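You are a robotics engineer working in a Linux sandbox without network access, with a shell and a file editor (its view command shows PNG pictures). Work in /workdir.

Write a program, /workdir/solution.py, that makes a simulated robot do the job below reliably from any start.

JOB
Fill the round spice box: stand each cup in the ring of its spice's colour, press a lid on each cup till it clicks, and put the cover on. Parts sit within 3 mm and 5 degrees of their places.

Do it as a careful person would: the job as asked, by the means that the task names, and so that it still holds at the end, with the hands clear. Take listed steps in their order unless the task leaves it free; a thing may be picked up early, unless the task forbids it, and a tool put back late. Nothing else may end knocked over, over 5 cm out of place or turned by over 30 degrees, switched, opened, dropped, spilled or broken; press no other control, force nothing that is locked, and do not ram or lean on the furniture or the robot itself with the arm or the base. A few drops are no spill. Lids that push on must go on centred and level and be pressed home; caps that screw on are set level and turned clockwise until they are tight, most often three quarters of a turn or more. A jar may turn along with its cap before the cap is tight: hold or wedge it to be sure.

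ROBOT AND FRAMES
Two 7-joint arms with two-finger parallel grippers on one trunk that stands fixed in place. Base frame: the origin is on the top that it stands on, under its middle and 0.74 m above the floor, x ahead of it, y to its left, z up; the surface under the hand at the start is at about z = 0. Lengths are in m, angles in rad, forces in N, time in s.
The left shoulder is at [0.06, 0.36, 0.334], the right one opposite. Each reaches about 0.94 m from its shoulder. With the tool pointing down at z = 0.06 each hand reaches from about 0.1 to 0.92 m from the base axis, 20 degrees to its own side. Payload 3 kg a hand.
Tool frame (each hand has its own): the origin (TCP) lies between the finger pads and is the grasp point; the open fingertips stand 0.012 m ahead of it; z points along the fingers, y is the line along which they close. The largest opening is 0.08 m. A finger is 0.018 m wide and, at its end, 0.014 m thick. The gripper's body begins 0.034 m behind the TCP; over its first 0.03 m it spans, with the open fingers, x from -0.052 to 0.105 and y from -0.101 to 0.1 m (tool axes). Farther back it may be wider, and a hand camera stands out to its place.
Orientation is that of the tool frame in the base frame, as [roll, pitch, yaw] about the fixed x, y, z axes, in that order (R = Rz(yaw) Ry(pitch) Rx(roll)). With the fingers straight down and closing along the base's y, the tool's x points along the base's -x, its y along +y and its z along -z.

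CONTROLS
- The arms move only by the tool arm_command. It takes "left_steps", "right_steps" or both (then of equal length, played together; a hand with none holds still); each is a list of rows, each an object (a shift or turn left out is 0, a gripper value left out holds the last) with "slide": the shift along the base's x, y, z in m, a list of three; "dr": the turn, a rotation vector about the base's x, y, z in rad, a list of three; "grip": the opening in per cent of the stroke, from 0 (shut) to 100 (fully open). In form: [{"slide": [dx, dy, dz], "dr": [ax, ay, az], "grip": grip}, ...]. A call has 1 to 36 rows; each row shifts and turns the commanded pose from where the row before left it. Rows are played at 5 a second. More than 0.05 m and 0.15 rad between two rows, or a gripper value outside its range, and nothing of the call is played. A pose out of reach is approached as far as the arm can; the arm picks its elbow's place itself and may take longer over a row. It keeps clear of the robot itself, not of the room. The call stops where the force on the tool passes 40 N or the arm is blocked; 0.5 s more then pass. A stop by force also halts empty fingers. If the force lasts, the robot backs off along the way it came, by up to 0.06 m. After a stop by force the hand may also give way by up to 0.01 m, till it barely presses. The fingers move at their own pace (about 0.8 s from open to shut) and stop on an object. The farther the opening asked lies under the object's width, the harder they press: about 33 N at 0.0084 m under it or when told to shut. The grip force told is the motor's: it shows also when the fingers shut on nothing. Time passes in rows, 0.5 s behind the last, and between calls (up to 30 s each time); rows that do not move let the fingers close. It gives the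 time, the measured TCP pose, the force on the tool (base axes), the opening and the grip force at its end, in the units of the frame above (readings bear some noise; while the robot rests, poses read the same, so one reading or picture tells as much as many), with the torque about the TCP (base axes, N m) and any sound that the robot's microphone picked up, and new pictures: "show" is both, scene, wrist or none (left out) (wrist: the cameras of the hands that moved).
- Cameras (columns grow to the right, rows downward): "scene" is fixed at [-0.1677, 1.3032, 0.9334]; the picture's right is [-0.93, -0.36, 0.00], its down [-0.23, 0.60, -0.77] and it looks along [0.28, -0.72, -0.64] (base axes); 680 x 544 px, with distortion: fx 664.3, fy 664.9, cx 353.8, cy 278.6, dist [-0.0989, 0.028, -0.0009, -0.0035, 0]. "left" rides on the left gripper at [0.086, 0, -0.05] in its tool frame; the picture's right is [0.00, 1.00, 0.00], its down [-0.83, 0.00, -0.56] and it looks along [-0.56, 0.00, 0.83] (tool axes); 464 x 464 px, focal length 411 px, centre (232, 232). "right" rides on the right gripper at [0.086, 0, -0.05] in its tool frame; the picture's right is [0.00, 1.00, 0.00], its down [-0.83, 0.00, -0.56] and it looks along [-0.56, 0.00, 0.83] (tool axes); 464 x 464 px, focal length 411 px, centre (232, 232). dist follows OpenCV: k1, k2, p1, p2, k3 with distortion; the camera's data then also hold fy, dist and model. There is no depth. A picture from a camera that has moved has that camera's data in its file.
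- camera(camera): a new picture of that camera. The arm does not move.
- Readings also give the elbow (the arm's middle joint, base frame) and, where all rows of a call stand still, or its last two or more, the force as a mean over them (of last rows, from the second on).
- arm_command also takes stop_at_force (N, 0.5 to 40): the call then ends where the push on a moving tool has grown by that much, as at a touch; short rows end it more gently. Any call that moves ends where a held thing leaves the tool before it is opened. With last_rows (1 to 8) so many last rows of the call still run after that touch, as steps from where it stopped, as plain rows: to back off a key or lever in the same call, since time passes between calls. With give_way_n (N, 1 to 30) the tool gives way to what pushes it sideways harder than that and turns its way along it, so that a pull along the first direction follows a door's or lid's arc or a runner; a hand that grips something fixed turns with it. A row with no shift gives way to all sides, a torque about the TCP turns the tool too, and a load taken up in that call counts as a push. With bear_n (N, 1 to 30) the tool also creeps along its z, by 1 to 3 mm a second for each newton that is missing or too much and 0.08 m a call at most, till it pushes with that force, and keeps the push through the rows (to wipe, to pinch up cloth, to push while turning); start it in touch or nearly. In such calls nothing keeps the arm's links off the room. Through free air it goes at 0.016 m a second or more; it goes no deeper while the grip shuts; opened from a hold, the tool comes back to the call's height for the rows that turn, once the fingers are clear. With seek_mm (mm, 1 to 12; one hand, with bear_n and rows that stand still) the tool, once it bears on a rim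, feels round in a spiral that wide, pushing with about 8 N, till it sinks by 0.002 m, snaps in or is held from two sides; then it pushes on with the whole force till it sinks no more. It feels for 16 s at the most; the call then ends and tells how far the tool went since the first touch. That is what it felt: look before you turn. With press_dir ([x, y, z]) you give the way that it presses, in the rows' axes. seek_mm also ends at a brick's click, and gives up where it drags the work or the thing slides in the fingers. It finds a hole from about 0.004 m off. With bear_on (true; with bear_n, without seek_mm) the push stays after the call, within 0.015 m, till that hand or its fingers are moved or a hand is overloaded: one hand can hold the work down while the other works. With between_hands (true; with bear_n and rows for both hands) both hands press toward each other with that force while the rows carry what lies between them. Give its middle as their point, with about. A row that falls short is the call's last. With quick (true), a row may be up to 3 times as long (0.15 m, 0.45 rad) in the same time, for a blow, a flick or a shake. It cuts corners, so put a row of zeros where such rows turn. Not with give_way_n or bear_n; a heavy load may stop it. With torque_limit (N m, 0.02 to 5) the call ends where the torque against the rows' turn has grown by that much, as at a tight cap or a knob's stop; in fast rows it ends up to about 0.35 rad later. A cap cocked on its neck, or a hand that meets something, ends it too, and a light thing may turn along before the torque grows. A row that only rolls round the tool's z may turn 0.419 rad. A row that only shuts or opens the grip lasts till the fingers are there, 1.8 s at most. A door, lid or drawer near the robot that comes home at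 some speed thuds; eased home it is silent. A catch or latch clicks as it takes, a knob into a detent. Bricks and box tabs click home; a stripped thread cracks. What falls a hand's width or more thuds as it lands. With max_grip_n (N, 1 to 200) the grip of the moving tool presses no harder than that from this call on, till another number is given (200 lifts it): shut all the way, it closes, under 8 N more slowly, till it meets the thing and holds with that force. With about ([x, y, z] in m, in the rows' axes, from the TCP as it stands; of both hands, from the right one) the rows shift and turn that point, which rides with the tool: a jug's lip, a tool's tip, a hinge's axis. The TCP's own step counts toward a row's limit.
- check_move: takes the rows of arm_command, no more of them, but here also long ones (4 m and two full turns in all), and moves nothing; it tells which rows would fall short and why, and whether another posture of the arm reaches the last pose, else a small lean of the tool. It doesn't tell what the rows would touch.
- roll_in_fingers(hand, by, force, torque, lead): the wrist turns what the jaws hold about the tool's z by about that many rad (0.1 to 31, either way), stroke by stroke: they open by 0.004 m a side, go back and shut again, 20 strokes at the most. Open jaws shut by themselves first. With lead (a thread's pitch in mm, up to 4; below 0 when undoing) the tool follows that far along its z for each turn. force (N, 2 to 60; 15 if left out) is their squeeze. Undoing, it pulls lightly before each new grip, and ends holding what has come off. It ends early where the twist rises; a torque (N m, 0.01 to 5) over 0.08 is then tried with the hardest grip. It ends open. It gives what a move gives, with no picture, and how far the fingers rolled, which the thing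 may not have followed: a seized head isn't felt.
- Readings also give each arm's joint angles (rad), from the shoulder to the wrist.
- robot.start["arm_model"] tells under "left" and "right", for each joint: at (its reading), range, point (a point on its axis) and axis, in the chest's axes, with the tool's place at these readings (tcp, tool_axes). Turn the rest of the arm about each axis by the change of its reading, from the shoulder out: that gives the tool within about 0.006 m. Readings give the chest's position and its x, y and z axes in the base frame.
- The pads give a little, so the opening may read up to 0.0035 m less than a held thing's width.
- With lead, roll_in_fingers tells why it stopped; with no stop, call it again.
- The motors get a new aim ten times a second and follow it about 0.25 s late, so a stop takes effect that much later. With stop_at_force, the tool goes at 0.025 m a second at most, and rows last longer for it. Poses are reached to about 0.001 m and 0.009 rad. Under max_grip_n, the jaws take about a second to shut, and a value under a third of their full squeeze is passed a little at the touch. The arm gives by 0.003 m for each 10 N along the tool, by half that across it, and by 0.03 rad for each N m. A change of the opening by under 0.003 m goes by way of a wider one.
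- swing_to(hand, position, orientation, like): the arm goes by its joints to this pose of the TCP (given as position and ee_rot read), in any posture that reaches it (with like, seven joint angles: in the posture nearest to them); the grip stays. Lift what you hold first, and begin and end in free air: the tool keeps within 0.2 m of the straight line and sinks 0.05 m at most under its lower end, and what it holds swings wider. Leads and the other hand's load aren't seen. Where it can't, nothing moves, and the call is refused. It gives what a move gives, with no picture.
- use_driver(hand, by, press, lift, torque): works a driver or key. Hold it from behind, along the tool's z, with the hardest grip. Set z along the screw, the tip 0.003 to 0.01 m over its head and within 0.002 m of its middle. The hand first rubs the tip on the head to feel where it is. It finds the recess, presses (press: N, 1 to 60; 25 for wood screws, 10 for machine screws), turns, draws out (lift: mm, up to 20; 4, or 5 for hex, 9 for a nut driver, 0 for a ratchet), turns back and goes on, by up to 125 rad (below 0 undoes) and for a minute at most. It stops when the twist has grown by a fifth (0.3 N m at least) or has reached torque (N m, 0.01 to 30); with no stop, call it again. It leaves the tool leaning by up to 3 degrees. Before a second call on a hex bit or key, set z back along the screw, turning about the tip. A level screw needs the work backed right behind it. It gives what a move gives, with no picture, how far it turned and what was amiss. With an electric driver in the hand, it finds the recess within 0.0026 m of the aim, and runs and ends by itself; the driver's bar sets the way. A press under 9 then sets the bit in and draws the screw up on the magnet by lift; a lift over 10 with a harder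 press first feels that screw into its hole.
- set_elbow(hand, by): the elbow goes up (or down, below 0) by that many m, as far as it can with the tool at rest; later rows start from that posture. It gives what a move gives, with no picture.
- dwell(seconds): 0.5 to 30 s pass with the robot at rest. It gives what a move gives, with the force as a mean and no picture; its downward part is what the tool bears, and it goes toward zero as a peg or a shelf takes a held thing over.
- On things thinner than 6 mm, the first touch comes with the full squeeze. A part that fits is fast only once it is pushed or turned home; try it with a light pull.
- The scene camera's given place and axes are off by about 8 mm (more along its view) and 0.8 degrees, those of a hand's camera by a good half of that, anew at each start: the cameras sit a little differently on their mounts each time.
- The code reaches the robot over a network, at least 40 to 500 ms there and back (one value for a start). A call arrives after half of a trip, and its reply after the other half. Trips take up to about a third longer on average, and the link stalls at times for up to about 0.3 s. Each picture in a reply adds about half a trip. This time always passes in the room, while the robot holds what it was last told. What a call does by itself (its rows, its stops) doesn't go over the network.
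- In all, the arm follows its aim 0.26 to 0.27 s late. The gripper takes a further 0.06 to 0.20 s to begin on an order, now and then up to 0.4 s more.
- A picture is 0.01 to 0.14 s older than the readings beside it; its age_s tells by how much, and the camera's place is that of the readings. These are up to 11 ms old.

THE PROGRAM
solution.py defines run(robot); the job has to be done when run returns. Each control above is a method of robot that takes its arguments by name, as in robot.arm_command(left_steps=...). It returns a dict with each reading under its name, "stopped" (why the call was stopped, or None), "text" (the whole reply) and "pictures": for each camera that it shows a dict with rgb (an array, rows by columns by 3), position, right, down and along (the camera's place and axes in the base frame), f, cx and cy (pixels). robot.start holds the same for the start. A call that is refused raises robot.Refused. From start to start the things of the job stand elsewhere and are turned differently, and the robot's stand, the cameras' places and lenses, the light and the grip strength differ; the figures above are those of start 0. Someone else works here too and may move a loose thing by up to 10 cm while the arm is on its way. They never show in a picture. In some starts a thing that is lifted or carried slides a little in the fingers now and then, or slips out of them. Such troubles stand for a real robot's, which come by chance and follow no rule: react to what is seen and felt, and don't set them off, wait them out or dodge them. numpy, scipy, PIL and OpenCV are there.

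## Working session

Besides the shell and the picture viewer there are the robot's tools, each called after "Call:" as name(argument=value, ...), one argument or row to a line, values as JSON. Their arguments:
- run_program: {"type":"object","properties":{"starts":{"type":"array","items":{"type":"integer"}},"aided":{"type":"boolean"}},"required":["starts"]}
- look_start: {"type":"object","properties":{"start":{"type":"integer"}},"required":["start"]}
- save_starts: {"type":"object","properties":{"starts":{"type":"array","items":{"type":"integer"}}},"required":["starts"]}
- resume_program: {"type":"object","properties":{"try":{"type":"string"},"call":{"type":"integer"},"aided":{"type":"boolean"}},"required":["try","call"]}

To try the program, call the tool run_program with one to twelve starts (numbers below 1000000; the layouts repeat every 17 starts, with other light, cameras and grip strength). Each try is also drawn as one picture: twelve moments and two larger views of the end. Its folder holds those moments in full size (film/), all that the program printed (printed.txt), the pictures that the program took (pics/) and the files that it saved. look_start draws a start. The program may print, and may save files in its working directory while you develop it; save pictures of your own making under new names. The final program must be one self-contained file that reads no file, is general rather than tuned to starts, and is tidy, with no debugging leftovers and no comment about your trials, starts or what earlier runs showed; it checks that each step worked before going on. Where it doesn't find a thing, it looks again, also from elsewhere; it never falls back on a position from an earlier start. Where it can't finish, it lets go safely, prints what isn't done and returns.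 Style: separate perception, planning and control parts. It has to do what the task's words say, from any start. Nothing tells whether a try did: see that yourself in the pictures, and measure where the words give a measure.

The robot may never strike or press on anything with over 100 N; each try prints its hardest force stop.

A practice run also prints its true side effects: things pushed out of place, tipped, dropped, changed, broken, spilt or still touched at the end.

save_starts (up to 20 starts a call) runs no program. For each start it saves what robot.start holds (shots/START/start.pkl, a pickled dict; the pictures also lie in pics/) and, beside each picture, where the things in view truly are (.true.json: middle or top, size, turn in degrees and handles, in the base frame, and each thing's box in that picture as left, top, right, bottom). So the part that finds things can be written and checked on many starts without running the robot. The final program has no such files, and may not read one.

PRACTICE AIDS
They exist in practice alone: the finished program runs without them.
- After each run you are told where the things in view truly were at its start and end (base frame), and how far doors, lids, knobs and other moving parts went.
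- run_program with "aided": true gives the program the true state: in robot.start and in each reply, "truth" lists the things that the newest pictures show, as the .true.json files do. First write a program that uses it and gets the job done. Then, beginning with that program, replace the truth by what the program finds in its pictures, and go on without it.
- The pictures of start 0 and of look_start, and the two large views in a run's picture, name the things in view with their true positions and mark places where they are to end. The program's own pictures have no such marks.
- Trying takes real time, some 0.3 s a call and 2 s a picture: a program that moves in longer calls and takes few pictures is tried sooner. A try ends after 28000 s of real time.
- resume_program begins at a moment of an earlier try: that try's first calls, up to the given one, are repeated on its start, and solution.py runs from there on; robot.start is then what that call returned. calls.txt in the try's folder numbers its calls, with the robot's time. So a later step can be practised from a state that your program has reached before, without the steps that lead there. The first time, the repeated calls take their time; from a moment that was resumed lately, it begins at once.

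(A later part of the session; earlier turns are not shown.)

```bash
cd /workdir && cat dev/src/b_see.py dev/src/c_find.py
```

```text
# ======================================================================================
# Perception
# ======================================================================================

class View:
    """A wrist picture with the corrected place of its camera. Colours are kept as logarithms."""

    def __init__(self, hand, picture, opening, correction):
        self.hand, self.picture, self.opening = hand, picture, opening
        self.colour = np.log(picture["rgb"].astype(np.float32) + 8)
        self.correct(correction)
        rows, columns = np.indices(self.colour.shape[:2])
        inner_face = picture["f"] * opening / 2 / 0.105 - 16
        fingers = (rows > picture["cy"] + 0.26 * picture["f"]) & (np.abs(columns - picture["cx"]) > inner_face)
        self.colour[fingers] = np.nan

    def correct(self, correction):
        """Apply a shift and a turn, both in the camera's own axes, to its given place."""
        axes = np.column_stack([self.picture[key] for key in ("right", "down", "along")])
        self.correction = correction
        self.position = self.picture["position"] + axes @ correction[:3]
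        self.axes = axes @ Rotation.from_rotvec(correction[3:]).as_matrix()

    def project(self, points):
        local = (points - self.position) @ self.axes
        centre = np.array([self.picture["cx"], self.picture["cy"]]) - 0.5
        return centre + self.picture["f"] * local[..., :2] / np.maximum(local[..., 2:], 1e-3)

    def sample(self, points):
        """The colours at a table of points; NaN where the picture doesn't show them."""
        pixels = self.project(points).clip(-9, 9999).astype(np.float32)
        return cv2.remap(self.colour, pixels, None, cv2.INTER_LINEAR, borderValue=(np.nan,) * 3)

    @cached_property
    def edges(self):
        """At each pixel the direction across an edge, as a doubled angle, up to 1 long for a strong one."""
        smooth = cv2.GaussianBlur(self.colour, (3, 3), 0.6)
        slope = (cv2.Scharr(smooth, -1, 1, 0) + 1j * cv2.Scharr(smooth, -1, 0, 1)) / 32
        power = (np.abs(slope) ** 2).sum(2)
        doubled = (slope ** 2).sum(2) / (0.5 * power + 1.2 * cv2.GaussianBlur(power, (7, 7), 1.5) + 0.03 ** 2)
        return np.nan_to_num(np.dstack([doubled.real, doubled.imag])).astype(np.float32)

    def pixel_size(self, point):
        return np.linalg.norm(point - self.position) / self.picture["f"]

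    def aim(self, height=0.0):
        """Where the line of sight meets this height."""
        return self.position + self.axes[:, 2] * (height - self.position[2]) / self.axes[2, 2]

    def shows(self, point, radius):
        ring = point + radius * heading(np.arange(16) * np.pi / 8)
        return not np.isnan(self.sample(ring[None])).any()

    def median_colour(self, centre, inner, outer):
        """Of a level disc or annulus; NaN if less than half of it shows."""
        points = centre + np.linspace(inner, outer, 8)[:, None, None] * heading(np.arange(40) * np.pi / 20)
        colours = self.sample(points).reshape(-1, 3)
        colours = colours[~np.isnan(colours[:, 0])]
        return np.median(colours, 0) if len(colours) > 160 else np.full(3, np.nan)


def level_grid(centre, half, step):
    line = np.arange(-round(half / step), round(half / step) + 1) * step
    x, y = np.meshgrid(line, line)
    return centre + np.stack([x, y, np.zeros_like(x)], -1)


class Plan:
    """A picture redrawn as seen from straight above, true to scale at one height."""

    def __init__(self, view, centre, half, step):
        self.step, self.points = step, level_grid(centre, half, step)
        blur = 0.7 * max(1.0, view.pixel_size(centre) / step)
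        colour = cv2.GaussianBlur(view.sample(self.points), (7, 7), blur)
        slope = (cv2.Sobel(colour, -1, 1, 0) + 1j * cv2.Sobel(colour, -1, 0, 1)) * blur / 8
        self.known = (~np.isnan(slope[..., 0])).astype(np.float32)
        self.slope = np.nan_to_num(slope)

    def along_circle(self, values, radius, order):
        """At each point, the mean round it of the values' part that points away from it."""
        reach = int(radius / self.step) + 2
        y, x = np.mgrid[-reach:reach + 1, -reach:reach + 1]
        band = np.clip(1.2 - np.abs(np.hypot(x, y) - radius / self.step), 0, 1)
        kernel = band / band.sum() * np.exp(1j * order * np.arctan2(y, x))
        return sum(cv2.filter2D(np.float32(part(values)), -1, np.float32(part(kernel)), borderType=cv2.BORDER_CONSTANT)
                   for part in (np.real, np.imag))

    def roundness(self, radius):
        """How much of a circle round each point lies on an edge of any colour (up to 1)."""
        doubled = (self.slope ** 2).sum(2) / ((np.abs(self.slope) ** 2).sum(2) + 0.03 ** 2)
        return self.along_circle(doubled, radius, 2)

    def brightening(self, radius):
        """How much of a circle round each point has brighter steel just outside (-1 to 1)."""
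        blue = self.slope[..., 2]
        return self.along_circle(blue / np.hypot(np.abs(blue), 0.02), radius, 1)

    def peaks(self, score, least, apart):
        size = 2 * int(apart / self.step) + 1
        top = (score >= cv2.dilate(score, np.ones((size, size), np.uint8))) & (score > least)
        return sorted(zip(score[top].tolist(), self.points[top]), key=lambda peak: -peak[0])


# Log red/green, log blue/green and log green of each spice, against those of the bare table.
SPICE_TINTS = {"salt": (-0.18, 0.24, 0.79), "turmeric": (0.12, -0.91, 0.40), "chilli": (0.77, 0.13, -0.44),
               "cardamom": (-0.33, -0.33, 0.16), "pepper": (-0.14, 0.26, -0.71),
               "coriander": (-0.03, -0.08, 0.28), "cinnamon": (0.25, 0.0, -0.28)}
TINT_TABLE = np.array([SPICE_TINTS[spice] for spice in SPICES])
TINT_WEIGHT = np.array([1.0, 0.8, 0.3])


def tint(colour):
    return np.stack([colour[..., 0] - colour[..., 1], colour[..., 2] - colour[..., 1], colour[..., 1]], -1)


def table_tint(view, foot):
    """The tint of the wood round a spot; None if the spot isn't on the table."""
    points = foot + np.linspace(0.034, 0.06, 8)[:, None, None] * heading(np.arange(40) * np.pi / 20)
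    tints = tint(view.sample(points)).reshape(-1, 3)
    wood = (np.abs(tints[:, 0] - 0.22) < 0.12) & (np.abs(tints[:, 1] + 0.38) < 0.2)
    seen = ~np.isnan(tints[:, 0])
    return np.median(tints[wood], 0) if wood.mean() > max(0.2, 0.5 * seen.mean()) else None


def spice_in(view, foot):
    """The spice in a cup that stands on the table; None if the colour is that of none."""
    table = table_tint(view, foot)
    if table is None:
        return None
    colour = tint(view.median_colour(foot + 0.038 * UP, 0.003, 0.014)) - table
    misfit = np.linalg.norm((TINT_TABLE - colour) * TINT_WEIGHT, axis=1) / (1 + np.abs(TINT_TABLE[:, :2]).sum(1))
    return SPICES[misfit.argmin()] if misfit.min() < 0.09 else None


def looks_like_lid(view, foot):
    """A band of steel round a window through which the table shows."""
    table, top = table_tint(view, foot), foot + SHAPES["lid"].height * UP
    if table is None:
        return False
    band, window = (tint(view.median_colour(top, *radii)) - table for radii in ((0.0195, 0.023), (0.003, 0.015)))
    return band[0] < -0.06 and band[1] > 0.08 and band[2] > -0.4 and window[0] < 0.02 and window[1] > 0


def lid_score(plan):
    return 0.6 * plan.brightening(0.0178) - 0.4 * plan.brightening(0.0248)


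def find_parts(view, centre, half):
    """The cups, lids and cover that a picture shows round a spot of the table, with their scores."""
    def plan(height):
        return Plan(view, np.r_[centre[:2], height], half, 0.0012)

    def is_free(foot):
        return all(np.linalg.norm(foot - part.foot) > SHAPES[part.kind].radius + 0.012 for _, part in found)

    found, level = [], np.array([1, 1, 0])
    top, knob = plan(0.028), plan(SHAPES["cover"].height)
    score = 0.4 * top.brightening(0.091) + 0.3 * top.roundness(0.107) + 0.3 * knob.roundness(0.0145)
    for score, point in top.peaks(score, 0.42, 0.05):
        rim, middle = view.median_colour(point, 0.095, 0.102), view.median_colour(point * level + 0.055 * UP, 0, 0.009)
        if middle[1] < rim[1] - 0.4:
            found.append((score, Part("cover", point * level)))
    top = plan(SHAPES["lid"].height)
    for score, point in top.peaks(lid_score(top), 0.58, 0.02):
        if is_free(point * level) and looks_like_lid(view, point * level):
            found.append((score, Part("lid", point * level)))
    top = plan(SHAPES["cup"].height)
    for score, point in top.peaks(top.roundness(0.0215), 0.42, 0.012):
        spice = is_free(point * level) and spice_in(view, point * level)
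        if spice:
            found.append((score, Part("cup", point * level, spice)))
    return found


def ring_tints(view, box):
    """The tint of the label or the spice in each ring, against their mean."""
    tints = np.array([tint(view.median_colour(box.ring(i) + (0.042 if i in box.filled else 0.0055) * UP, 0.002, 0.012))
                      for i in range(7)])
    return tints, ~np.isnan(tints[:, 0])


def colour_misfit(tints, spices):
    """How badly these tints suit these spices, whatever the light."""
    difference = (tints - TINT_TABLE[[SPICES.index(spice) for spice in spices]]) * TINT_WEIGHT
    return np.linalg.norm(difference - np.median(difference, 0), axis=1).mean()


def find_box(view, box, centre, half):
    """The rough place of the box with its present contents, and a score; None if it doesn't show."""
    maps = {}
    for state, height in (("empty", 0.0165), ("cup", 0.044), ("lid", 0.049)):
        if any(box.state(i) == state for i in range(7)):
            plan = Plan(view, np.r_[centre[:2], height], half, 0.0012)
            maps[state] = (lid_score(plan) if state == "lid" else plan.roundness(0.0218) if state == "cup"
                           else (plan.roundness(0.0247) + plan.roundness(0.0279)) / 2)
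    yaws = np.radians(np.arange(0, 360, 1.5))
    spots = np.einsum("yij,kj->yki", turn(2, yaws), RING_SPOTS)
    guesses = [(point - spots[:, i]) * [1, 1, 0] for state in maps for _, point in plan.peaks(maps[state], 0.4, 0.02)[:12]
               for i in range(7) if box.state(i) == state]
    if not guesses:
        return None
    guesses = np.array(guesses)
    cells = (guesses[:, :, None] + spots - plan.points[0, 0]) / plan.step
    scores = sum(ndimage.map_coordinates(cv2.dilate(maps[box.state(i)], np.ones((2, 2), np.uint8)),
                                         [cells[..., i, 1], cells[..., i, 0]], order=1).clip(0.2) - 0.2 for i in range(7))
    best = None
    for flat in np.argsort(-scores, axis=None)[:150]:
        guess, yaw = np.unravel_index(flat, scores.shape)
        if scores[guess, yaw] < max(1.1, scores.max() - 0.6):
            break
        found = replace(box, centre=guesses[guess, yaw], yaw=yaws[yaw])
        tints, seen = ring_tints(view, found)
        if seen.sum() >= (3 if box.spices else 7):
            if not box.spices:
                cost = np.linalg.norm(((tints - tints.mean(0))[:, None] - TINT_TABLE + TINT_TABLE.mean(0)) * TINT_WEIGHT, axis=2)
                found.spices = tuple(SPICES[i] for i in linear_sum_assignment(cost)[1])
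            misfit = colour_misfit(tints[seen], np.array(found.spices)[seen])
            if misfit < 0.22 and (best is None or scores[guess, yaw] - 8 * misfit > best[0]):
                best = scores[guess, yaw] - 8 * misfit, found
    return best


MAP_CELL = 0.01
MAP_CORNER = np.array([-0.3, -1.1, 0.0])
MAP_SHAPE = (130, 230, 45)
CLUTTER_HEIGHT, TALL_HEIGHT, TALL_FROM, NEXT_TABLE_HEIGHT = 0.15, 0.28, 0.63, 0.03


def map_points(split=1):
    cells = (np.indices((MAP_SHAPE[0] * split, MAP_SHAPE[1] * split, 1))[..., 0].transpose(1, 2, 0)
             - (split - 1) / 2 * np.array([1, 1, 0]))
    return MAP_CORNER + cells * MAP_CELL / split


def clutter_heights(views, known):
    """A height for each cell of the map, from where the pictures show neither wood nor a known cylinder."""
    points = map_points(2)
    wood, other, shown = np.zeros((3,) + points.shape[:2])
    middle = (np.abs(points[..., 0] - 0.25) < 0.22) & (np.abs(points[..., 1]) < 0.36)
    tints = [tint(cv2.GaussianBlur(view.sample(points), (3, 3), 0.6))[..., :2] for view in views]
    for view, tints_here in zip(views, tints):
        usual = np.nanmedian(np.vstack([t[middle] for v, t in zip(views, tints) if v.hand == view.hand]), 0)
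        alike = (np.abs(tints_here - usual) < (0.05, 0.1)).all(2)
        off = tints_here - (np.median(tints_here[alike], 0) if alike.sum() > 500 else usual)
        is_wood = (np.abs(off[..., 0] + 0.004) < 0.045) & (np.abs(off[..., 1] + 0.045) < 0.115)
        hidden = np.zeros_like(is_wood)
        for x, y, radius, top in known:
            for z in np.linspace(0, min(top, 0.3), 5):
                passing = view.position + (points - view.position) * (1 - z / view.position[2])
                hidden |= np.hypot(passing[..., 0] - x, passing[..., 1] - y) < radius + 0.014
        shown += ~np.isnan(off[..., 0])
        wood += is_wood
        other += ~is_wood & ~hidden & ~np.isnan(off[..., 0])
    bare = ndimage.binary_opening(wood > other, iterations=2)
    labels, _ = ndimage.label(bare)
    table = np.zeros(bare.shape, np.uint8)
    largest = labels == np.bincount(labels[bare]).argmax()
    cv2.fillConvexPoly(table, cv2.convexHull(np.argwhere(largest)[:, ::-1].astype(np.int32)), 1)
    nearest_seen = ndimage.distance_transform_edt(shown == 0, return_distances=False, return_indices=True)
    taken = ((other > 0) & (other >= wood))[tuple(nearest_seen)] & ndimage.binary_erosion(table, iterations=4)
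    taken = ndimage.binary_opening(ndimage.binary_closing(taken, iterations=2), iterations=2)
    depth, beyond = points[..., 0], ndimage.distance_transform_edt(table == 0) * MAP_CELL / 2
    heights = np.where(taken, np.interp(depth, (TALL_FROM - 0.08, TALL_FROM), (CLUTTER_HEIGHT, TALL_HEIGHT)), 0)
    heights[(beyond > 0.04) & (depth > 0.1)] = NEXT_TABLE_HEIGHT
    heights[(beyond > 0.2) & (depth > 0.1)] = CLUTTER_HEIGHT
    heights[depth > TALL_FROM] = TALL_HEIGHT
    return heights.reshape(MAP_SHAPE[0], 2, MAP_SHAPE[1], 2).max((1, 3))
```

```bash
cd /workdir && cat dev/src/d_measure.py dev/src/f_ctl.py
```

```text
# The circular edges of each thing: radius, height over its foot, and the half of the circle
# that shows (1: towards the camera, -1: away from it, 0: both).
EDGES = {
    "ring": ((0.0247, 0.0156, 0), (0.0263, 0.0173, 0), (0.0279, 0.0172, 0), (0.0235, 0.0054, -1)),
    "cup": ((0.0219, 0.039, 0), (0.024, 0.033, 1)),
    "lid": ((0.018, 0.012, 0), (0.025, 0.011, 0)),
    "cover": ((0.091, 0.028, 0),),
}


def circle_points(circles, foot, axis, eye):
    """Points on the visible edges of a round thing, from its foot, and the edges' directions there."""
    across = unit(np.cross(axis, [0.3, 0.9, 0.1]))
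    frame = np.array([across, np.cross(axis, across), axis])
    points, tangents = [], []
    for radius, height, half in circles:
        outward = heading(np.linspace(0, 2 * np.pi, 72 if radius < 0.05 else 200, endpoint=False)) @ frame
        sight = unit(eye - foot - height * axis - radius * outward)
        outward = outward[half * (outward * sight).sum(1) >= 0]
        points.append(radius * outward + height * axis)
        tangents.append(np.cross(axis, outward))
    return np.vstack(points), np.vstack(tangents)


def in_plain_sight(points, eye, cylinders):
    """Which points no upright cylinder hides from the eye."""
    clear = np.ones(len(points), bool)
    for x, y, radius, top, *bore in cylinders:
        run = (eye - points)[:, :2] * (np.clip(top - points[:, 2], 0, None) / (eye[2] - points[:, 2]))[:, None]
        start = points[:, :2] - (x, y)
        if bore:
            clear &= np.linalg.norm(start + run, axis=1) < bore[0]
        else:
            share = np.clip(-(start * run).sum(1) / ((run ** 2).sum(1) + 1e-12), 0, 1)
            clear &= (np.linalg.norm(start + share[:, None] * run, axis=1) > radius) | (points[:, 2] > top)
    return clear


def edge_agreement(view, points, tangents):
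    """For rows of outlines (n, m, 3): how well the picture's edges run along each (up to 1)."""
    pixels = view.project(points)
    along = unit(view.project(points + 1e-4 * tangents) - pixels)
    field = cv2.remap(view.edges, np.float32(pixels).clip(-9, 9999), None, cv2.INTER_LINEAR)
    doubled = np.stack([along[..., 1] ** 2 - along[..., 0] ** 2, -2 * along[..., 0] * along[..., 1]], -1)
    return (field * doubled).sum(2).mean(1)


@dataclass
class Fix:
    """A measured place, how well the edges agree with it, and the share of them that showed."""
    foot: np.ndarray
    score: float
    shown: float


def locate(view, kind, foot, reach, cylinders=()):
    """The exact place of an upright thing that stands within reach of this foot, at its height."""
    points, tangents = circle_points(EDGES[kind], foot, UP, view.position)
    seen = in_plain_sight(foot + points, view.position, cylinders) & ~np.isnan(view.sample((foot + points)[None])[0, :, 0])
    if seen.sum() < 30:
        return Fix(foot, 0.0, 0.0)
    step = view.pixel_size(foot)
    for half, step in ((reach, step), (step, step / 5)):
        feet = level_grid(foot, half, step).reshape(-1, 3)
        scores = edge_agreement(view, feet[:, None] + points[seen], tangents[seen])
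        foot = feet[scores.argmax()]
    return Fix(foot, scores.max(), seen.mean())


def locate_rings(view, box, reach):
    """A fix of what is uppermost in each ring: the ring itself, a cup or a lid."""
    fixes = []
    for i in range(7):
        kind = "ring" if box.state(i) == "empty" else box.state(i)
        height = SHAPES[kind].seat if kind in SHAPES else 0
        fixes.append(locate(view, kind, box.ring(i) + height * UP, reach, box.cylinders(but=i)))
    return fixes


def fitted_box(box, fixes):
    """The box laid over the fixes of its rings; None unless three of them agree with it."""
    weights = np.array([fix.shown ** 2 * (fix.score > 0.2) * (1.0 if box.state(i) == "empty" else 0.3)
                        for i, fix in enumerate(fixes)])
    if (weights > 0.02).sum() < 3:
        return None
    feet = np.array([fix.foot[:2] for fix in fixes])

    def misses(pose):
        return pose[:2] + RING_SPOTS[:, :2] @ turn(2, pose[2])[:2, :2].T - feet

    pose = least_squares(lambda pose: (misses(pose) * np.sqrt(weights)[:, None]).ravel(), [*box.centre[:2], box.yaw],
                         loss="soft_l1", f_scale=0.0002).x
    if ((np.linalg.norm(misses(pose), axis=1) < 0.002) & (weights > 0.02)).sum() < 3:
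        return None
    return replace(box, centre=np.r_[pose[:2], 0], yaw=pose[2])


def calibrate(views, box):
    """The correction of a camera's place that makes its pictures of the box agree.

    Gives the correction, the box as they show it, and the usual miss that is left.
    """
    correction = views[0].correction
    for reach in (0.004, 0.002, 0.0015):
        sightings = []
        for view in views:
            view.correct(correction)
            rough = find_box(view, box, box.centre, 0.125) if reach > 0.003 else (0, box)
            for i, fix in enumerate(locate_rings(view, rough[1], reach) if rough else []):
                height = {"empty": 0.0165, "cup": 0.041, "lid": 0.049}[box.state(i)]
                if fix.score > 0.25 and fix.shown > 0.7:
                    sightings.append((view, i, height, view.project(np.r_[fix.foot[:2], height])))
        if len(sightings) < 8:
            return None

        def misses(values):
            trial = replace(box, centre=np.r_[values[6:8], 0], yaw=values[8])
            for view in views:
                view.correct(values[:6])
            return np.concatenate([view.project(trial.ring(i) + height * UP) - pixel for view, i, height, pixel in sightings]
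                                  + [0.3 * values[:6] / (0.005, 0.005, 0.005, 0.008, 0.008, 0.008)])

        fit = least_squares(misses, [*correction, *box.centre[:2], box.yaw], loss="soft_l1", f_scale=0.4, x_scale=1e-3)
        correction, box = fit.x[:6], replace(box, centre=np.r_[fit.x[6:8], 0], yaw=fit.x[8])
    return correction, box, np.percentile(np.abs(fit.fun[:-6]), 80)


# ======================================================================================
# Control
# ======================================================================================

class Arms:
    """Turns postures, short straight moves and grips into calls of the robot, and keeps its last readings."""

    def __init__(self, robot):
        self.robot, self.state = robot, robot.start
        self.corrections = {hand: np.zeros(6) for hand in HANDS}

    def joints(self, hand):
        return np.array(self.state[hand + "_joint angles"])

    def pose(self, hand):
        return np.array(self.state[hand + "_position"]), Rotation.from_euler("xyz", self.state[hand + "_ee_rot"]).as_matrix()

    def opening(self, hand):
        return self.state[hand + "_opening"]

    def lifting_force(self, hand):
        """Upward force on the tool: what it presses down with, less what it carries."""
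        return self.state[hand + "_wrist_force"][2]

    def picture(self, hand):
        return View(hand, self.robot.camera(camera=hand)["pictures"][hand], self.opening(hand), self.corrections[hand])

    def rows(self, hand, rows, **options):
        self.state = self.robot.arm_command(**{hand + "_steps": rows}, **options)
        return self.state

    def set_opening(self, hand, opening):
        self.rows(hand, [{"grip": float(np.clip(100 * opening / FULL_OPENING, 0, 100))}])

    def swing(self, hand, joints):
        """Go by the joints to a posture. False if the robot refuses or is stopped."""
        position, rotation = (part[0] for part in tool_pose(hand, joints))
        try:
            self.state = self.robot.swing_to(hand=hand, position=position.tolist(), like=np.asarray(joints).tolist(),
                                             orientation=Rotation.from_matrix(rotation).as_euler("xyz").tolist())
        except self.robot.Refused:
            return False
        return not self.state["stopped"]

    def straight_rows(self, hand, position, rotation, step):
        here, axes = self.pose(hand)
        shift, spin = position - here, Rotation.from_matrix(rotation @ axes.T).as_rotvec()
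        count = int(np.clip(np.ceil(max(np.linalg.norm(shift) / step, np.linalg.norm(spin) / 0.06)), 1, 36))
        return [{"slide": (shift / count).tolist(), "dr": (spin / count).tolist()}] * count

    def slide(self, hand, position, rotation, step=0.015, **options):
        """Go straight to a pose nearby. False if the robot is stopped."""
        return not self.rows(hand, self.straight_rows(hand, position, rotation, step), **options)["stopped"]
```

```bash
cd /workdir && cat dev/src/e_plan.py
```

```text
# ======================================================================================
# Planning
# ======================================================================================

LIFT = 0.075          # from a grasp or a seat up to where the hand looks and travels
LOOSE_HEIGHT = 0.055  # nothing that may be moved about is taller
TRAVEL_MARGIN = 0.018
CARRY_TILT = 0.12
LEANS = (0.0, 0.15, -0.15, 0.3, -0.3, 0.45, -0.45, 0.6, -0.55, 0.75, 0.86)
LAST_JOINT_STEPS = np.linspace(JOINT_LOW[6] + 0.06, JOINT_HIGH[6] - 0.06, 45)
ANY_YAW = np.radians(np.arange(0, 360, 7.5))
RELAY_COST = 1.2
# Each arm waits high up on its own side, with the fingers down.
WAITING = np.array([-1.45, -0.55, 0.0, 2.3, 0.0, 1.39, -1.45])


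def cylinder_distance(points, cylinders):
    """From each point to the nearest upright cylinder (x, y, radius, top, and a tube's bore); below 0 inside."""
    least = np.full(points.shape[:-1], np.inf)
    for x, y, radius, top, *bore in cylinders:
        off_axis, over = np.hypot(points[..., 0] - x, points[..., 1] - y), points[..., 2] - top
        out = np.maximum(off_axis - radius, bore[0] - off_axis) if bore else off_axis - radius
        least = np.minimum(least, np.where((out > 0) & (over > 0), np.hypot(out, over), np.maximum(out, over)))
    return least


def placed(points, position, rotation):
    return position[:, None] + points @ rotation.transpose(0, 2, 1)


def standard_grip(hand, kind, lean, short=0.0):
    """The usual hold on a part; leaning fingers may stop short of its middle by so much."""
    fingertip = 0.012 * np.cos(lean) + 0.009 * abs(np.sin(lean))
    grasp = np.array([0.006 * np.sin(lean) + short * np.sign(lean), 0, SHAPES[kind].grip_height + fingertip])
    return Grip(hand, kind, lean, -grasp @ tool_rotation(0, lean))


def open_to_grasp(kind):
    return SHAPES[kind].grip_width + 0.018


def open_to_release(kind):
    return SHAPES[kind].grip_width + 0.0055


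def posture_cost(joints):
    """Low for an arm with its elbow up, well bent and far from its joints' ends."""
    margin = joint_margin(joints)
    return ((8 * np.clip(0.4 - margin, 0, None) ** 2 + 120 * np.clip(0.16 - margin, 0, None) ** 2).sum(-1)
            + 0.12 * (joints[..., [2, 4]] ** 2).sum(-1) + 3 * np.clip(1.0 - joints[..., 3], 0, None) ** 2)


def travel_cost(start, goal):
    return 0.12 * np.linalg.norm(goal - start, axis=-1)


@dataclass
class Stance:
    """A way to bring a grip down on a spot: the arm's joints above it and at it."""
    grip: Grip
    yaw: float
    high: np.ndarray
    low: np.ndarray
    cost: float


class Planner:
    """Finds postures and paths that keep clear of the robot, the clutter and the parts."""

    def __init__(self):
        self.random = np.random.default_rng(0)
        self.set_clutter(np.full(MAP_SHAPE[:2], TALL_HEIGHT))

    def set_clutter(self, heights):
        solid = heights[..., None] > np.arange(MAP_SHAPE[2]) * MAP_CELL
        self.clutter = (ndimage.distance_transform_edt(~solid) - ndimage.distance_transform_edt(solid)) * MAP_CELL

    def fixed_distance(self, points):
        cells = np.moveaxis((points - MAP_CORNER) / MAP_CELL, -1, 0)
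        return np.minimum(ndimage.map_coordinates(self.clutter, cells, order=1, mode="nearest"),
                          cylinder_distance(points, STAND))

    def arm_clearance(self, hand, joints, other_arm):
        """The least distance of the arm from itself, the other arm and the room; the hand counts for the first two."""
        spheres = arm_spheres(*link_frames(hand, joints))
        a, b = SELF_PAIRS
        own = np.linalg.norm(spheres[:, a] - spheres[:, b], axis=2) - SPHERE_RADIUS[a] - SPHERE_RADIUS[b]
        others = arm_spheres(*link_frames(OTHER[hand], other_arm))[0]
        apart = cdist(spheres.reshape(-1, 3), others) - SPHERE_RADIUS
        apart = apart.min(1).reshape(len(spheres), -1) - SPHERE_RADIUS - 0.015
        links = (SPHERE_LINK >= 2) & (SPHERE_LINK < 7)
        centres = spheres[:, links]
        room = np.minimum.reduce([self.fixed_distance(centres), centres[..., 2] - LOOSE_HEIGHT, centres[..., 0] + 0.33])
        return np.minimum.reduce([own.min(1), apart.min(1), (room - SPHERE_RADIUS[links]).min(1)])

    def travel_clearance(self, hand, joints, other_arm, grip):
        """The same with the hand and its load, which must pass over all loose things."""
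        outline = hand_outline(FULL_OPENING) if grip is None else np.vstack([hand_outline(0.05), grip.outline()])
        points = placed(outline, *tool_pose(hand, joints))
        room = np.minimum(self.fixed_distance(points), points[..., 2] - LOOSE_HEIGHT)
        return np.minimum(room.min(1), self.arm_clearance(hand, joints, other_arm))

    # ---- where the arm stands to grasp, to set down and to look

    def postures(self, hand, position, rotation, margin):
        """All joint solutions (4, poses, steps, 7) over the last joint's range; NaN where there is none."""
        count, steps = len(position), len(LAST_JOINT_STEPS)
        joints = all_postures(hand, position.repeat(steps, 0), rotation.repeat(steps, 0), np.tile(LAST_JOINT_STEPS, count))
        joints[~(joint_margin(joints).min(2) > margin)] = np.nan
        return joints.reshape(4, count, steps, 7)

    def stances(self, grip, foot, yaws, cylinders, opening, other_arm, margin, keep=14):
        """The best stances that bring the grip down on a spot between these cylinders."""
        low, rotation = grip.tool_poses(foot, yaws)
        way = [low, low + 0.45 * LIFT * UP + 0.2 * hover_shift(rotation), low + LIFT * UP + hover_shift(rotation)]
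        near = [c for c in cylinders if np.hypot(c[0] - foot[0], c[1] - foot[1]) < c[2] + 0.2]
        gap = np.inf
        for position in way:
            points = placed(hand_outline(opening), position, rotation)
            distance = np.minimum(self.fixed_distance(points), cylinder_distance(points, near))
            gap = np.minimum(gap, np.where(points[..., 2].min(1) > 0.001, distance.min(1), -1))
        fits = np.nonzero(gap > 0.0005)[0]
        if not len(fits):
            return []
        lows, highs = (self.postures(grip.hand, position[fits], rotation[fits], margin) for position in (way[0], way[2]))
        branch, pose, step = np.nonzero(np.abs(lows - highs).max(3) < 0.6)
        lows, highs, pose = lows[branch, pose, step], highs[branch, pose, step], fits[pose]
        cost = (posture_cost(lows) + posture_cost(highs)) / 2 + 0.004 / (gap[pose] + 0.002)
        order = np.argsort(cost)[:500]
        if not len(order):
            return []
        clear = np.minimum(*(self.arm_clearance(grip.hand, joints[order], other_arm) for joints in (lows, highs)))
        cost[order] += 60 * np.clip(0.02 - clear, 0, None)
        chosen = []
        for i in sorted(order[clear > 0.001], key=cost.__getitem__):
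            if len(chosen) < keep and all(np.abs(highs[i] - stance.high).max() > 0.35 for stance in chosen):
                chosen.append(Stance(grip, yaws[pose[i]], highs[i], lows[i], cost[i]))
        return chosen

    def viewpoints(self, hand, target, distance, slant, yaws, start, other_arm):
        """Postures, best first, from which the camera looks at a point, by so much off the vertical."""
        rotation = tool_rotation(yaws, CAMERA_LEAN - slant)
        sight = rotation @ np.array([-np.sin(CAMERA_LEAN), 0, np.cos(CAMERA_LEAN)])
        joints = self.postures(hand, target - distance * sight - rotation @ CAMERA_PLACE, rotation, 0.08).reshape(-1, 7)
        joints = joints[~np.isnan(joints[:, 0])]
        joints = joints[np.argsort(posture_cost(joints) + travel_cost(start, joints))[:300]]
        chosen = []
        for posture in joints[self.travel_clearance(hand, joints, other_arm, None) > TRAVEL_MARGIN] if len(joints) else []:
            if all(np.abs(posture - earlier).max() > 0.5 for earlier in chosen):
                chosen.append(posture)
        return chosen[:4]

    def table_stances(self, grip, foot, scene, part=None):
        cylinders = scene.cylinders(but=part) + (part.cylinders()[:-1] if part else [])
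        return self.stances(grip, foot, ANY_YAW, cylinders, open_to_grasp(grip.kind), WAITING, 0.03)

    def seat_stances(self, grip, scene, ring):
        """For a cup or a lid in this ring, or for the cover on the box."""
        if abs(grip.lean) > 0.5:
            return []
        box, cylinders = scene.box, [cylinder for part in scene.parts for cylinder in part.cylinders()]
        stances = self.stances(grip, box.ring(ring) + SHAPES[grip.kind].seat * UP, box.yaw + ANY_YAW,
                               cylinders + box.cylinders(but=ring), open_to_release(grip.kind), WAITING, 0.1)
        return [replace(stance, cost=stance.cost + posture_cost(stance.low) + 6 * grip.lean ** 2) for stance in stances]

    def grasps(self, part, scene, ring, joints):
        """Stances to take a part, best first, each with the hand that is to seat it.

        A stance is marked direct if the part can go to its seat in that same grip; else it has
        to be set down and taken again.
        """
        seats = {(hand, lean): self.seat_stances(standard_grip(hand, part.kind, lean), scene, ring)
                 for hand in HANDS for lean in LEANS}
        least, finisher = min(((stances[0].cost, hand) for (hand, _), stances in seats.items() if stances), default=(0, None))
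        options = []
        for lean, short in [(lean, 0) for lean in LEANS] + [(lean, 0.004) for lean in LEANS[-3:]]:
            penalty = 1.5 * lean ** 2 + 200 * short
            if finisher is None or (len(options) > 8 and sorted(cost for cost, *_ in options)[8] < least + penalty):
                continue
            for hand in HANDS:
                for stance in self.table_stances(standard_grip(hand, part.kind, lean, short), part.foot, scene, part):
                    direct = min((seat.cost + travel_cost(stance.high, seat.high) for seat in seats[hand, lean]), default=np.inf)
                    relay = least + RELAY_COST + 0.3
                    cost = stance.cost + penalty + travel_cost(joints[hand], stance.high) + min(direct, relay)
                    options.append((cost, stance, direct <= relay))
        return [(stance, direct, finisher) for _, stance, direct in sorted(options, key=lambda option: option[0])]

    def free_spots(self, kind, scene, near, hands):
        """Spots of bare table that are handy for these hands, best first."""
        spots = map_points()[::2, ::2].reshape(-1, 3)
        spots = spots[(np.abs(spots[:, 0] - 0.33) < 0.24) & (np.abs(spots[:, 1] - scene.box.centre[1]) < 0.4)]
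        room = np.minimum(cylinder_distance(spots, scene.cylinders()), self.fixed_distance(spots + 0.1 * UP) - 0.02)
        room = np.minimum(room, self.fixed_distance(spots + 0.01 * UP)) - SHAPES[kind].radius
        cost = 0.5 * np.linalg.norm(spots - near, axis=1) + 15 * np.clip(0.06 - room, 0, None)
        for hand in hands:
            reach = np.linalg.norm((spots - SHOULDER * MIRROR[hand])[:, :2], axis=1)
            cost += 8 * np.clip(np.abs(reach - 0.53) - 0.14, 0, None)
        chosen = []
        for i in np.argsort(cost):
            if len(chosen) < 6 and room[i] > 0.02 and all(np.linalg.norm(spots[i] - spot) > 0.06 for spot in chosen):
                chosen.append(spots[i])
        return chosen

    # ---- how it gets there

    def route(self, hand, start, goal, other_arm, grip=None, tries=150):
        """Postures between which the arm can swing by its joints, a load kept upright; None if none are found."""
        return Route(self, hand, start, goal, other_arm, grip).search(tries)


def hover_shift(rotation):
    """A leaning hand comes in partly along its fingers, so that its camera sees the spot."""
    return -0.7 * LIFT * rotation[..., 2] * np.array([1, 1, 0])


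class Route:
    """A search for one path: straight if it can be, else by two trees that grow together."""

    def __init__(self, planner, hand, start, goal, other_arm, grip):
        self.planner, self.hand, self.other_arm, self.grip = planner, hand, other_arm, grip
        self.ends = np.array([start, goal])
        self.end_clearance = planner.travel_clearance(hand, self.ends, other_arm, grip)
        heights, rotations = tool_pose(hand, self.ends)
        self.floor = heights[:, 2].min() + 0.005
        self.most_tilt = CARRY_TILT + (self.tilt(rotations).max() if grip else 0)

    def tilt(self, rotation):
        return np.arccos(np.clip((rotation @ self.grip.axis)[:, 2], -1, 1))

    def allowed(self, joints):
        """The margin grows from what the two ends have to the full one."""
        away = np.linalg.norm(joints[:, None] - self.ends, axis=2)
        needed = np.minimum((self.end_clearance - 0.002 + 0.02 * away).min(1), TRAVEL_MARGIN)
        good = self.planner.travel_clearance(self.hand, joints, self.other_arm, self.grip) >= needed
        good &= joint_margin(joints).min(1) > min(0.03, joint_margin(self.ends).min() - 1e-6)
        return good & (self.tilt(tool_pose(self.hand, joints)[1]) <= self.most_tilt) if self.grip else good

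    def line(self, a, b, step):
        return np.linspace(a, b, int(np.abs(b - a).max() / step) + 3)

    def levelled(self, joints):
        """The nearest postures with the load upright and the hand no lower than at the ends."""
        for _ in range(8):
            position, rotation, jacobian = tool_jacobian(self.hand, joints)
            error = np.clip(self.floor - position[:, 2:], 0, None)
            if self.grip:
                error = np.c_[error, np.cross(rotation @ self.grip.axis, UP)[:, :2]]
            joints = np.clip(joints + least_step(jacobian[:, 2:2 + error.shape[1]], error), JOINT_LOW + 0.04, JOINT_HIGH - 0.04)
        return joints

    def advance(self, a, b):
        """The postures that can be passed on the levelled way from a to b, and whether they get there."""
        way = self.line(a, b, 0.05)
        way[1:-1] = self.levelled(way[1:-1])
        good = self.allowed(way[1:]) & (np.abs(np.diff(way, axis=0)).max(1) < 0.15)
        return way[1:1 + np.cumprod(good).sum()], good.all()

    def can_swing(self, a, b):
        way = self.line(a, b, 0.03)
        position = tool_pose(self.hand, way)[0]
        straight = np.linspace(position[0], position[-1], len(way))
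        return (np.linalg.norm(position - straight, axis=1).max() < 0.12
                and position[:, 2].min() > position[[0, -1], 2].min() - 0.03 and self.allowed(way).all())

    def shortened(self, way):
        swings, at = [], 0
        while at < len(way) - 1:
            reach = len(way) - 1 - at
            while reach > 1 and not self.can_swing(way[at], way[at + reach]):
                reach = int(reach * 0.75)
            at += reach
            swings.append(way[at])
        return swings

    def search(self, tries):
        start, goal = self.ends
        way, arrived = self.advance(start, goal)
        if arrived:
            return self.shortened([start, *way])
        trees = [[[start]], [[goal]]]  # each a list of ways from its root
        random = self.planner.random
        for attempt in range(tries):
            middle = start + random.uniform(-0.1, 1.1) * (goal - start)
            aim = self.levelled(np.clip(middle + random.normal(0, 0.25 + attempt / 120, (1, 7)), JOINT_LOW, JOINT_HIGH))[0]
            grown = []
            for tree in trees[::1 if attempt % 2 else -1]:
                branch = min(tree, key=lambda known: np.linalg.norm(known[-1] - aim))
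                way, arrived = self.advance(branch[-1], aim)
                if len(way) < 2:
                    break
                tree += [[*branch, *way[:count]] for count in (*range(6, len(way), 6), len(way))]
                grown.append(tree[-1])
                aim = way[-1]
            if len(grown) == 2 and arrived:
                there, back = grown[::1 if attempt % 2 else -1]
                return self.shortened(there + back[-2::-1])
        return None
```

```bash
cd /workdir && cat dev/edges.py dev/tp6.py dev/tm1.py dev/x.py dev/load.py dev/data.py; cat dev/tq.py
```

```text
def edges_across(view, points, tangents, reach):
    """The picture's edges within some pixels of model points, across the model's outline.

    Gives the points' pixels, the unit normals there, and for each step along a normal an
    edge's exact offset and its weight (0 where there is no edge).
    """
    pixels = view.project(points)
    along = unit(view.project(points + 1e-4 * tangents) - pixels + 1e-12)
    normals = along[:, ::-1] * [1, -1]
    offsets = np.arange(-reach - 1.5, reach + 1.6, 0.5)
    spots = pixels[:, None] + offsets[:, None] * normals[:, None]
    profile = np.mean([cv2.remap(view.colour, np.float32(spots + side * along[:, None]).clip(-9, 9999), None,
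                                 cv2.INTER_LINEAR, borderValue=(np.nan,) * 3) for side in (-1.5, 0, 1.5)], 0)
    slope = np.linalg.norm(ndimage.gaussian_filter1d(profile, 1.0, axis=1, order=1), axis=2)[:, 2:-2] * 2
    before, here, after = slope[:, :-2], slope[:, 1:-1], slope[:, 2:]
    is_edge = (here > before) & (here >= after)
    exact = offsets[3:-3] + 0.25 * (before - after) / np.where(is_edge, before - 2 * here + after, 1)
    weight = here ** 2 / (here ** 2 + 0.06 ** 2)
    seen = ~np.isnan(slope).any(1)
    return pixels, normals, np.where(is_edge, exact, 0), np.where(is_edge & seen[:, None], weight, 0), seen
import sys,time,pickle; sys.path.insert(0,'dev')
for f in ('a_model','b_see'): exec(open(f'dev/src/{f}.py').read())
S=pickle.load(open('runs/012_start2/shots.pkl','rb')); cal=np.load('dev/cal012.npy')
V={}
for s in S: V.setdefault(s['tag'],[]).append(View('right',s['pic'],0.08 if 'pre' in s['tag'] or s['tag'] in('box','done') else 0.05,cal))
def rz(items,rs,zs):
    out=np.zeros((3,len(zs),len(rs)))
    ang=np.arange(90)*np.pi/45; H=heading(ang); T=heading(ang+np.pi/2)
    for v,c in items:
        toward=unit((v.position-c)*[1,1,0]); side=H@toward
        for iz,z in enumerate(zs):
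            P=(c+rs[:,None,None]*H+z*UP).reshape(-1,3)
            _,_,e,w,seen=edges_across(v,P,np.tile(T,(len(rs),1)),2)
            sc=(w*np.exp(-e**2/2/.45**2)).max(1).reshape(len(rs),-1)
            out[0,iz]+=sc[:,side>0].mean(1); out[1,iz]+=sc[:,side<0].mean(1); out[2,iz]+=sc.mean(1)
    return out/len(items)
def show(o,rs,zs,name):
    ims=[]
    for k in range(3):
        im=cv2.applyColorMap((o[k][::-1]*300).clip(0,255).astype(np.uint8),cv2.COLORMAP_INFERNO); im=cv2.resize(im,(480,330),interpolation=cv2.INTER_NEAREST); ims.append(im)
        pk=(o[k]>=ndimage.maximum_filter(o[k],(5,5)))&(o[k]>0.3)
        L=sorted([(round(float(o[k][i,j]),2),round(float(rs[j])*1e3,1),round(float(zs[i])*1e3,1)) for i,j in zip(*np.nonzero(pk))],reverse=True)[:8]
        print(name,['near','far','all'][k],L)
    return np.hstack(ims)
def centre(v,c,z,f):
    P=Plan(v,np.r_[c[:2],z],0.04,0.0003); p=P.peaks(f(P),0.05,0.02)[0]; print('c',np.round(p[1],4),round(p[0],2)); return p[1]*[1,1,0]
rows=[]
c=centre(V['prelid'][0],[0.355,-0.229],0.012,lambda P:P.brightening(0.018))
rs=np.arange(0.015,0.027,0.0001); zs=np.arange(-0.002,0.016,0.0002); rows.append(show(rz([(V['prelid'][0],c)],rs,zs),rs,zs,'lid'))
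c=centre(V['precup'][0],[0.377,-0.319],0.04,lambda P:P.roundness(0.022))
rs=np.arange(0.018,0.026,0.0001); zs=np.arange(0.026,0.044,0.0002); rows.append(show(rz([(V['precup'][0],c)],rs,zs),rs,zs,'cup'))
it=[]
for k in range(7):
    c0=Box(np.array([0.367,-0.062,0]),np.radians(-86)).ring(k); c=centre(V['box'][0],c0,0.016,lambda P:P.roundness(0.025)+P.roundness(0.028))
    it+=[(v,c) for v in V['box'][2:5]+V['box'][6:]]
rs=np.arange(0.021,0.031,0.0001); zs=np.arange(0.002,0.02,0.0004); rows.append(show(rz(it,rs,zs),rs,zs,'ring'))
rs=np.arange(0.098,0.110,0.0001); zs=np.arange(0.02,0.04,0.0004); rows.append(show(rz([(v,it[0][1]) for v in V['box']],rs,zs),rs,zs,'box'))
cv2.imwrite('dev/a.png',np.vstack(rows))
exec(open('dev/load.py').read())
S=pickle.load(open('runs/013_start19/shots.pkl','rb')); S2=pickle.load(open('runs/012_start2/shots.pkl','rb'))
box=Box(np.array([0.365,-0.06,0]),np.radians(-86),('salt','cardamom','pepper','coriander','cinnamon','turmeric','chilli'))
C={}
for name,sh in (('right',[s for s in S if s['hand']=='right']),('left',[s for s in S if s['hand']=='left']),('old',S2)):
    for sel in (slice(0,9),slice(1,5,2),slice(2,5,2),slice(0,3)):
        V=[View('x',s['pic'],0.08,np.zeros(6)) for s in sh if s['tag']=='box'][sel]
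        t=time.time(); c,b,m=calibrate(V,box); print(name,len(V),c*1e3,b.centre*1e3,round(np.degrees(b.yaw),2),round(m,2),round(time.time()-t,1))
        C.setdefault(name,c)
print(np.load('dev/cal012.npy')*1e3)
pickle.dump(C,open('dev/cal013.pkl','wb'))
V=[View('x',s['pic'],0.08,C['right']) for s in S if s['tag']=='box' and s['hand']=='right']
for v in V:
    F=locate_rings(v,b,0.002); print([round(f.score,2) for f in F],[round(f.shown,2) for f in F],np.array([(f.foot-b.ring(i))[:2] for i,f in enumerate(F)]).ravel().round(5)*1e3)

import pickle,time
def run(robot):
    A=Arms(robot); P=Planner(); shots=[]
    L=pickle.load(open('/workdir/dev/layouts.pkl','rb'))[2]
    for h in HANDS:
        p,R=A.pose(h); A.slide(h,np.r_[p[:2],0.42],R,0.04)
    def go(h,q):
        r=P.route(h,A.joints(h),q,A.joints(OTHER[h]))
        if r is None: print('no route'); return False
        for w in r:
            t=A.state['time_s']; ok=A.swing(h,w); print(ok,np.round(abs(A.joints(h)-w).max(),3),round(A.state['time_s']-t,1),np.round((A.pose(h)[0]-tool_pose(h,w)[0][0])*1e3,1),end='; ')
        print(); return True
    for h in HANDS: go(h,WAITING)
    P.set_clutter(pickle.load(open('/workdir/dev/heights0.pkl','rb'))[2])
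    def look(h,tag,c,d,sl,yaw):
        for q in P.viewpoints(h,np.array(c),d,sl,yaw+np.array([-.3,0,.3]),A.joints(h),WAITING):
            if go(h,q):
                r=robot.camera(camera=h); shots.append(dict(tag=tag,hand=h,c=c,pic=r['pictures'][h],pose=A.pose(h),q=A.joints(h),truth=r['truth'])); return
        print('no view',tag,yaw)
    def of(n): return [t for t in L if t['name']==n]
    for h in ('right','left'):
        c=[0.367,-0.062,0.015]
        look(h,'box',c,0.3,0,0.7 if h=='right' else -0.7)
        for k in range(4): look(h,'box',c,0.21,0.45,(k*np.pi/2-0.6)*(1 if h=='right' else -1))
        things=of('cardamom cup')+of('cinnamon cup')+of('cup lid')[3:4]+of('box cover') if h=='right' else of('chilli cup')+of('pepper cup')+of('salt cup')+of('cup lid')[0:1]+of('box cover')
        for t in things:
            c=[*t['centre'][:2],t['foot_top_z'][1]]
            for k in range(4): look(h,t['name'],c,0.15 if k%2 or 'cover' not in t['name'] else 0.28,0.6 if k%2 else 0.3,(k*np.pi/2-0.6)*(1 if h=='right' else -1))
        go(h,WAITING)
    pickle.dump(shots,open('shots.pkl','wb'))
import sys,time,pickle,glob; sys.path.insert(0,'/workdir/dev')
for _f in sorted(glob.glob('/workdir/dev/src/*.py')): exec(compile(open(_f).read(),_f,'exec'))
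from data import *
np.set_printoptions(precision=3,suppress=True,linewidth=200)
import pickle,glob
LAY=pickle.load(open('/workdir/dev/layouts.pkl','rb'))
def survey(i):
    f=glob.glob(f'/workdir/runs/00[456]_start{i}/survey.pkl')[0]
    return pickle.load(open(f,'rb'))['shots']
import sys,time,pickle; sys.path.insert(0,'dev')
for f in ('a_model','b_see','c_find','e_plan'): exec(open(f'dev/src/{f}.py').read())
from data import *
np.set_printoptions(precision=2,suppress=True,linewidth=200)
H={**pickle.load(open('dev/heights0.pkl','rb')),**pickle.load(open('dev/heights1.pkl','rb'))}
p,R=tool_pose('right',WAITING); print(p,R[0].round(2).tolist())
def scene_of(i):
    sc=Scene()
    for t in LAY[i]:
        f=np.r_[t['centre'][:2],0]
        if t['name']=='round spice box': sc.box=Box(f,np.radians(t['yaw']),('salt','cardamom','pepper','coriander','cinnamon','turmeric','chilli'))
        elif t['name']=='box cover': sc.parts.append(Part('cover',f))
        elif t['name']=='cup lid': sc.parts.append(Part('lid',f))
        elif t['name'].split()[0] in SPICES and t['name'].endswith('cup'): sc.parts.append(Part('cup',f,t['name'].split()[0]))
    return sc
def simulate(sc,heights,verbose=True):
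    P=Planner(); P.set_clutter(heights); J={h:WAITING for h in HANDS}; fails=[]
    steps=[('cup',sc.box.spices.index(s)) for s in SPICES]+[('lid',r) for r in range(7)]+[('cover',0)]
    for kind,ring in steps:
        part=[p for p in sc.parts if p.kind==kind and (kind!='cup' or p.spice==sc.box.spices[ring])][0]
        for att in range(3):
            t0=time.time(); G=P.grasps(part,sc,ring,J); t1=time.time(); r=None
            for n,(st,direct,fin) in enumerate(G[:6]):
                h=st.grip.hand; r=P.route(h,J[h],st.high,WAITING)
                if r: break
            rb=min(np.linalg.norm(part.foot[:2]-[.06,y]) for y in(.36,-.36))
            if not r: fails.append((part.name,part.foot,len(G))); print('  NO PICK',part.name,part.foot,round(rb,3),len(G)); sc.parts.remove(part); break
            J[OTHER[h]]=WAITING; J[h]=st.high; t2=time.time(); sc.parts.remove(part); r2=None
            if direct:
                for s2 in sorted(P.seat_stances(st.grip,sc,ring),key=lambda s:s.cost+travel_cost(J[h],s.high))[:4]:
                    r2=P.route(h,J[h],s2.high,WAITING,st.grip,40)
                    if r2: break
            seated=bool(r2)
            if not r2:
                for spot in P.free_spots(kind,sc,part.foot,{h,fin}):
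                    for s2 in sorted(P.table_stances(st.grip,spot,sc),key=lambda s:s.cost+travel_cost(J[h],s.high))[:2]:
                        r2=P.route(h,J[h],s2.high,WAITING,st.grip,60)
                        if r2: break
                    if r2: break
            if not r2: fails.append((part.name,part.foot,'put')); print('  NO PUT',part.name,part.foot,h,st.grip.lean,st.high,P.travel_clearance(h,st.high[None],WAITING,st.grip)*1e3,P.arm_clearance(h,st.high[None],WAITING)*1e3,direct,len(P.free_spots(kind,sc,part.foot,{h,fin})),s2.high); break
            if verbose and (not seated or st.cost>1 or s2.cost>2 or n or len(r)>2 or len(r2)>2 or abs(st.grip.lean)>.2): print(f'  {part.name:14s}',part.foot[:2],round(rb,3),h,st.grip.lean,'seat' if seated else ('RELAY',direct),n,f'c {st.cost:.1f} {s2.cost:.1f} m {joint_margin(st.low).min():.2f} {joint_margin(s2.low).min():.2f} swings {len(r)} {len(r2)} t {t1-t0:.1f} {t2-t1:.1f} {time.time()-t2:.1f}',st.low,s2.low if seated else '')
            J[h]=s2.high
            if seated: break
            part=replace(part,foot=spot); sc.parts.append(part)
        else: fails.append((part.name,'loop')); sc.parts.remove(part); print('  LOOP')
        (sc.box.filled if kind=='cup' else sc.box.lidded).add(ring)
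    return fails
if __name__=='__main__':
  for i in map(int,sys.argv[1:]):
    sc=scene_of(i); t=time.time(); print('layout',i,sc.box.centre); f=simulate(sc,H[i]); print('  =>',f,round(time.time()-t))
```

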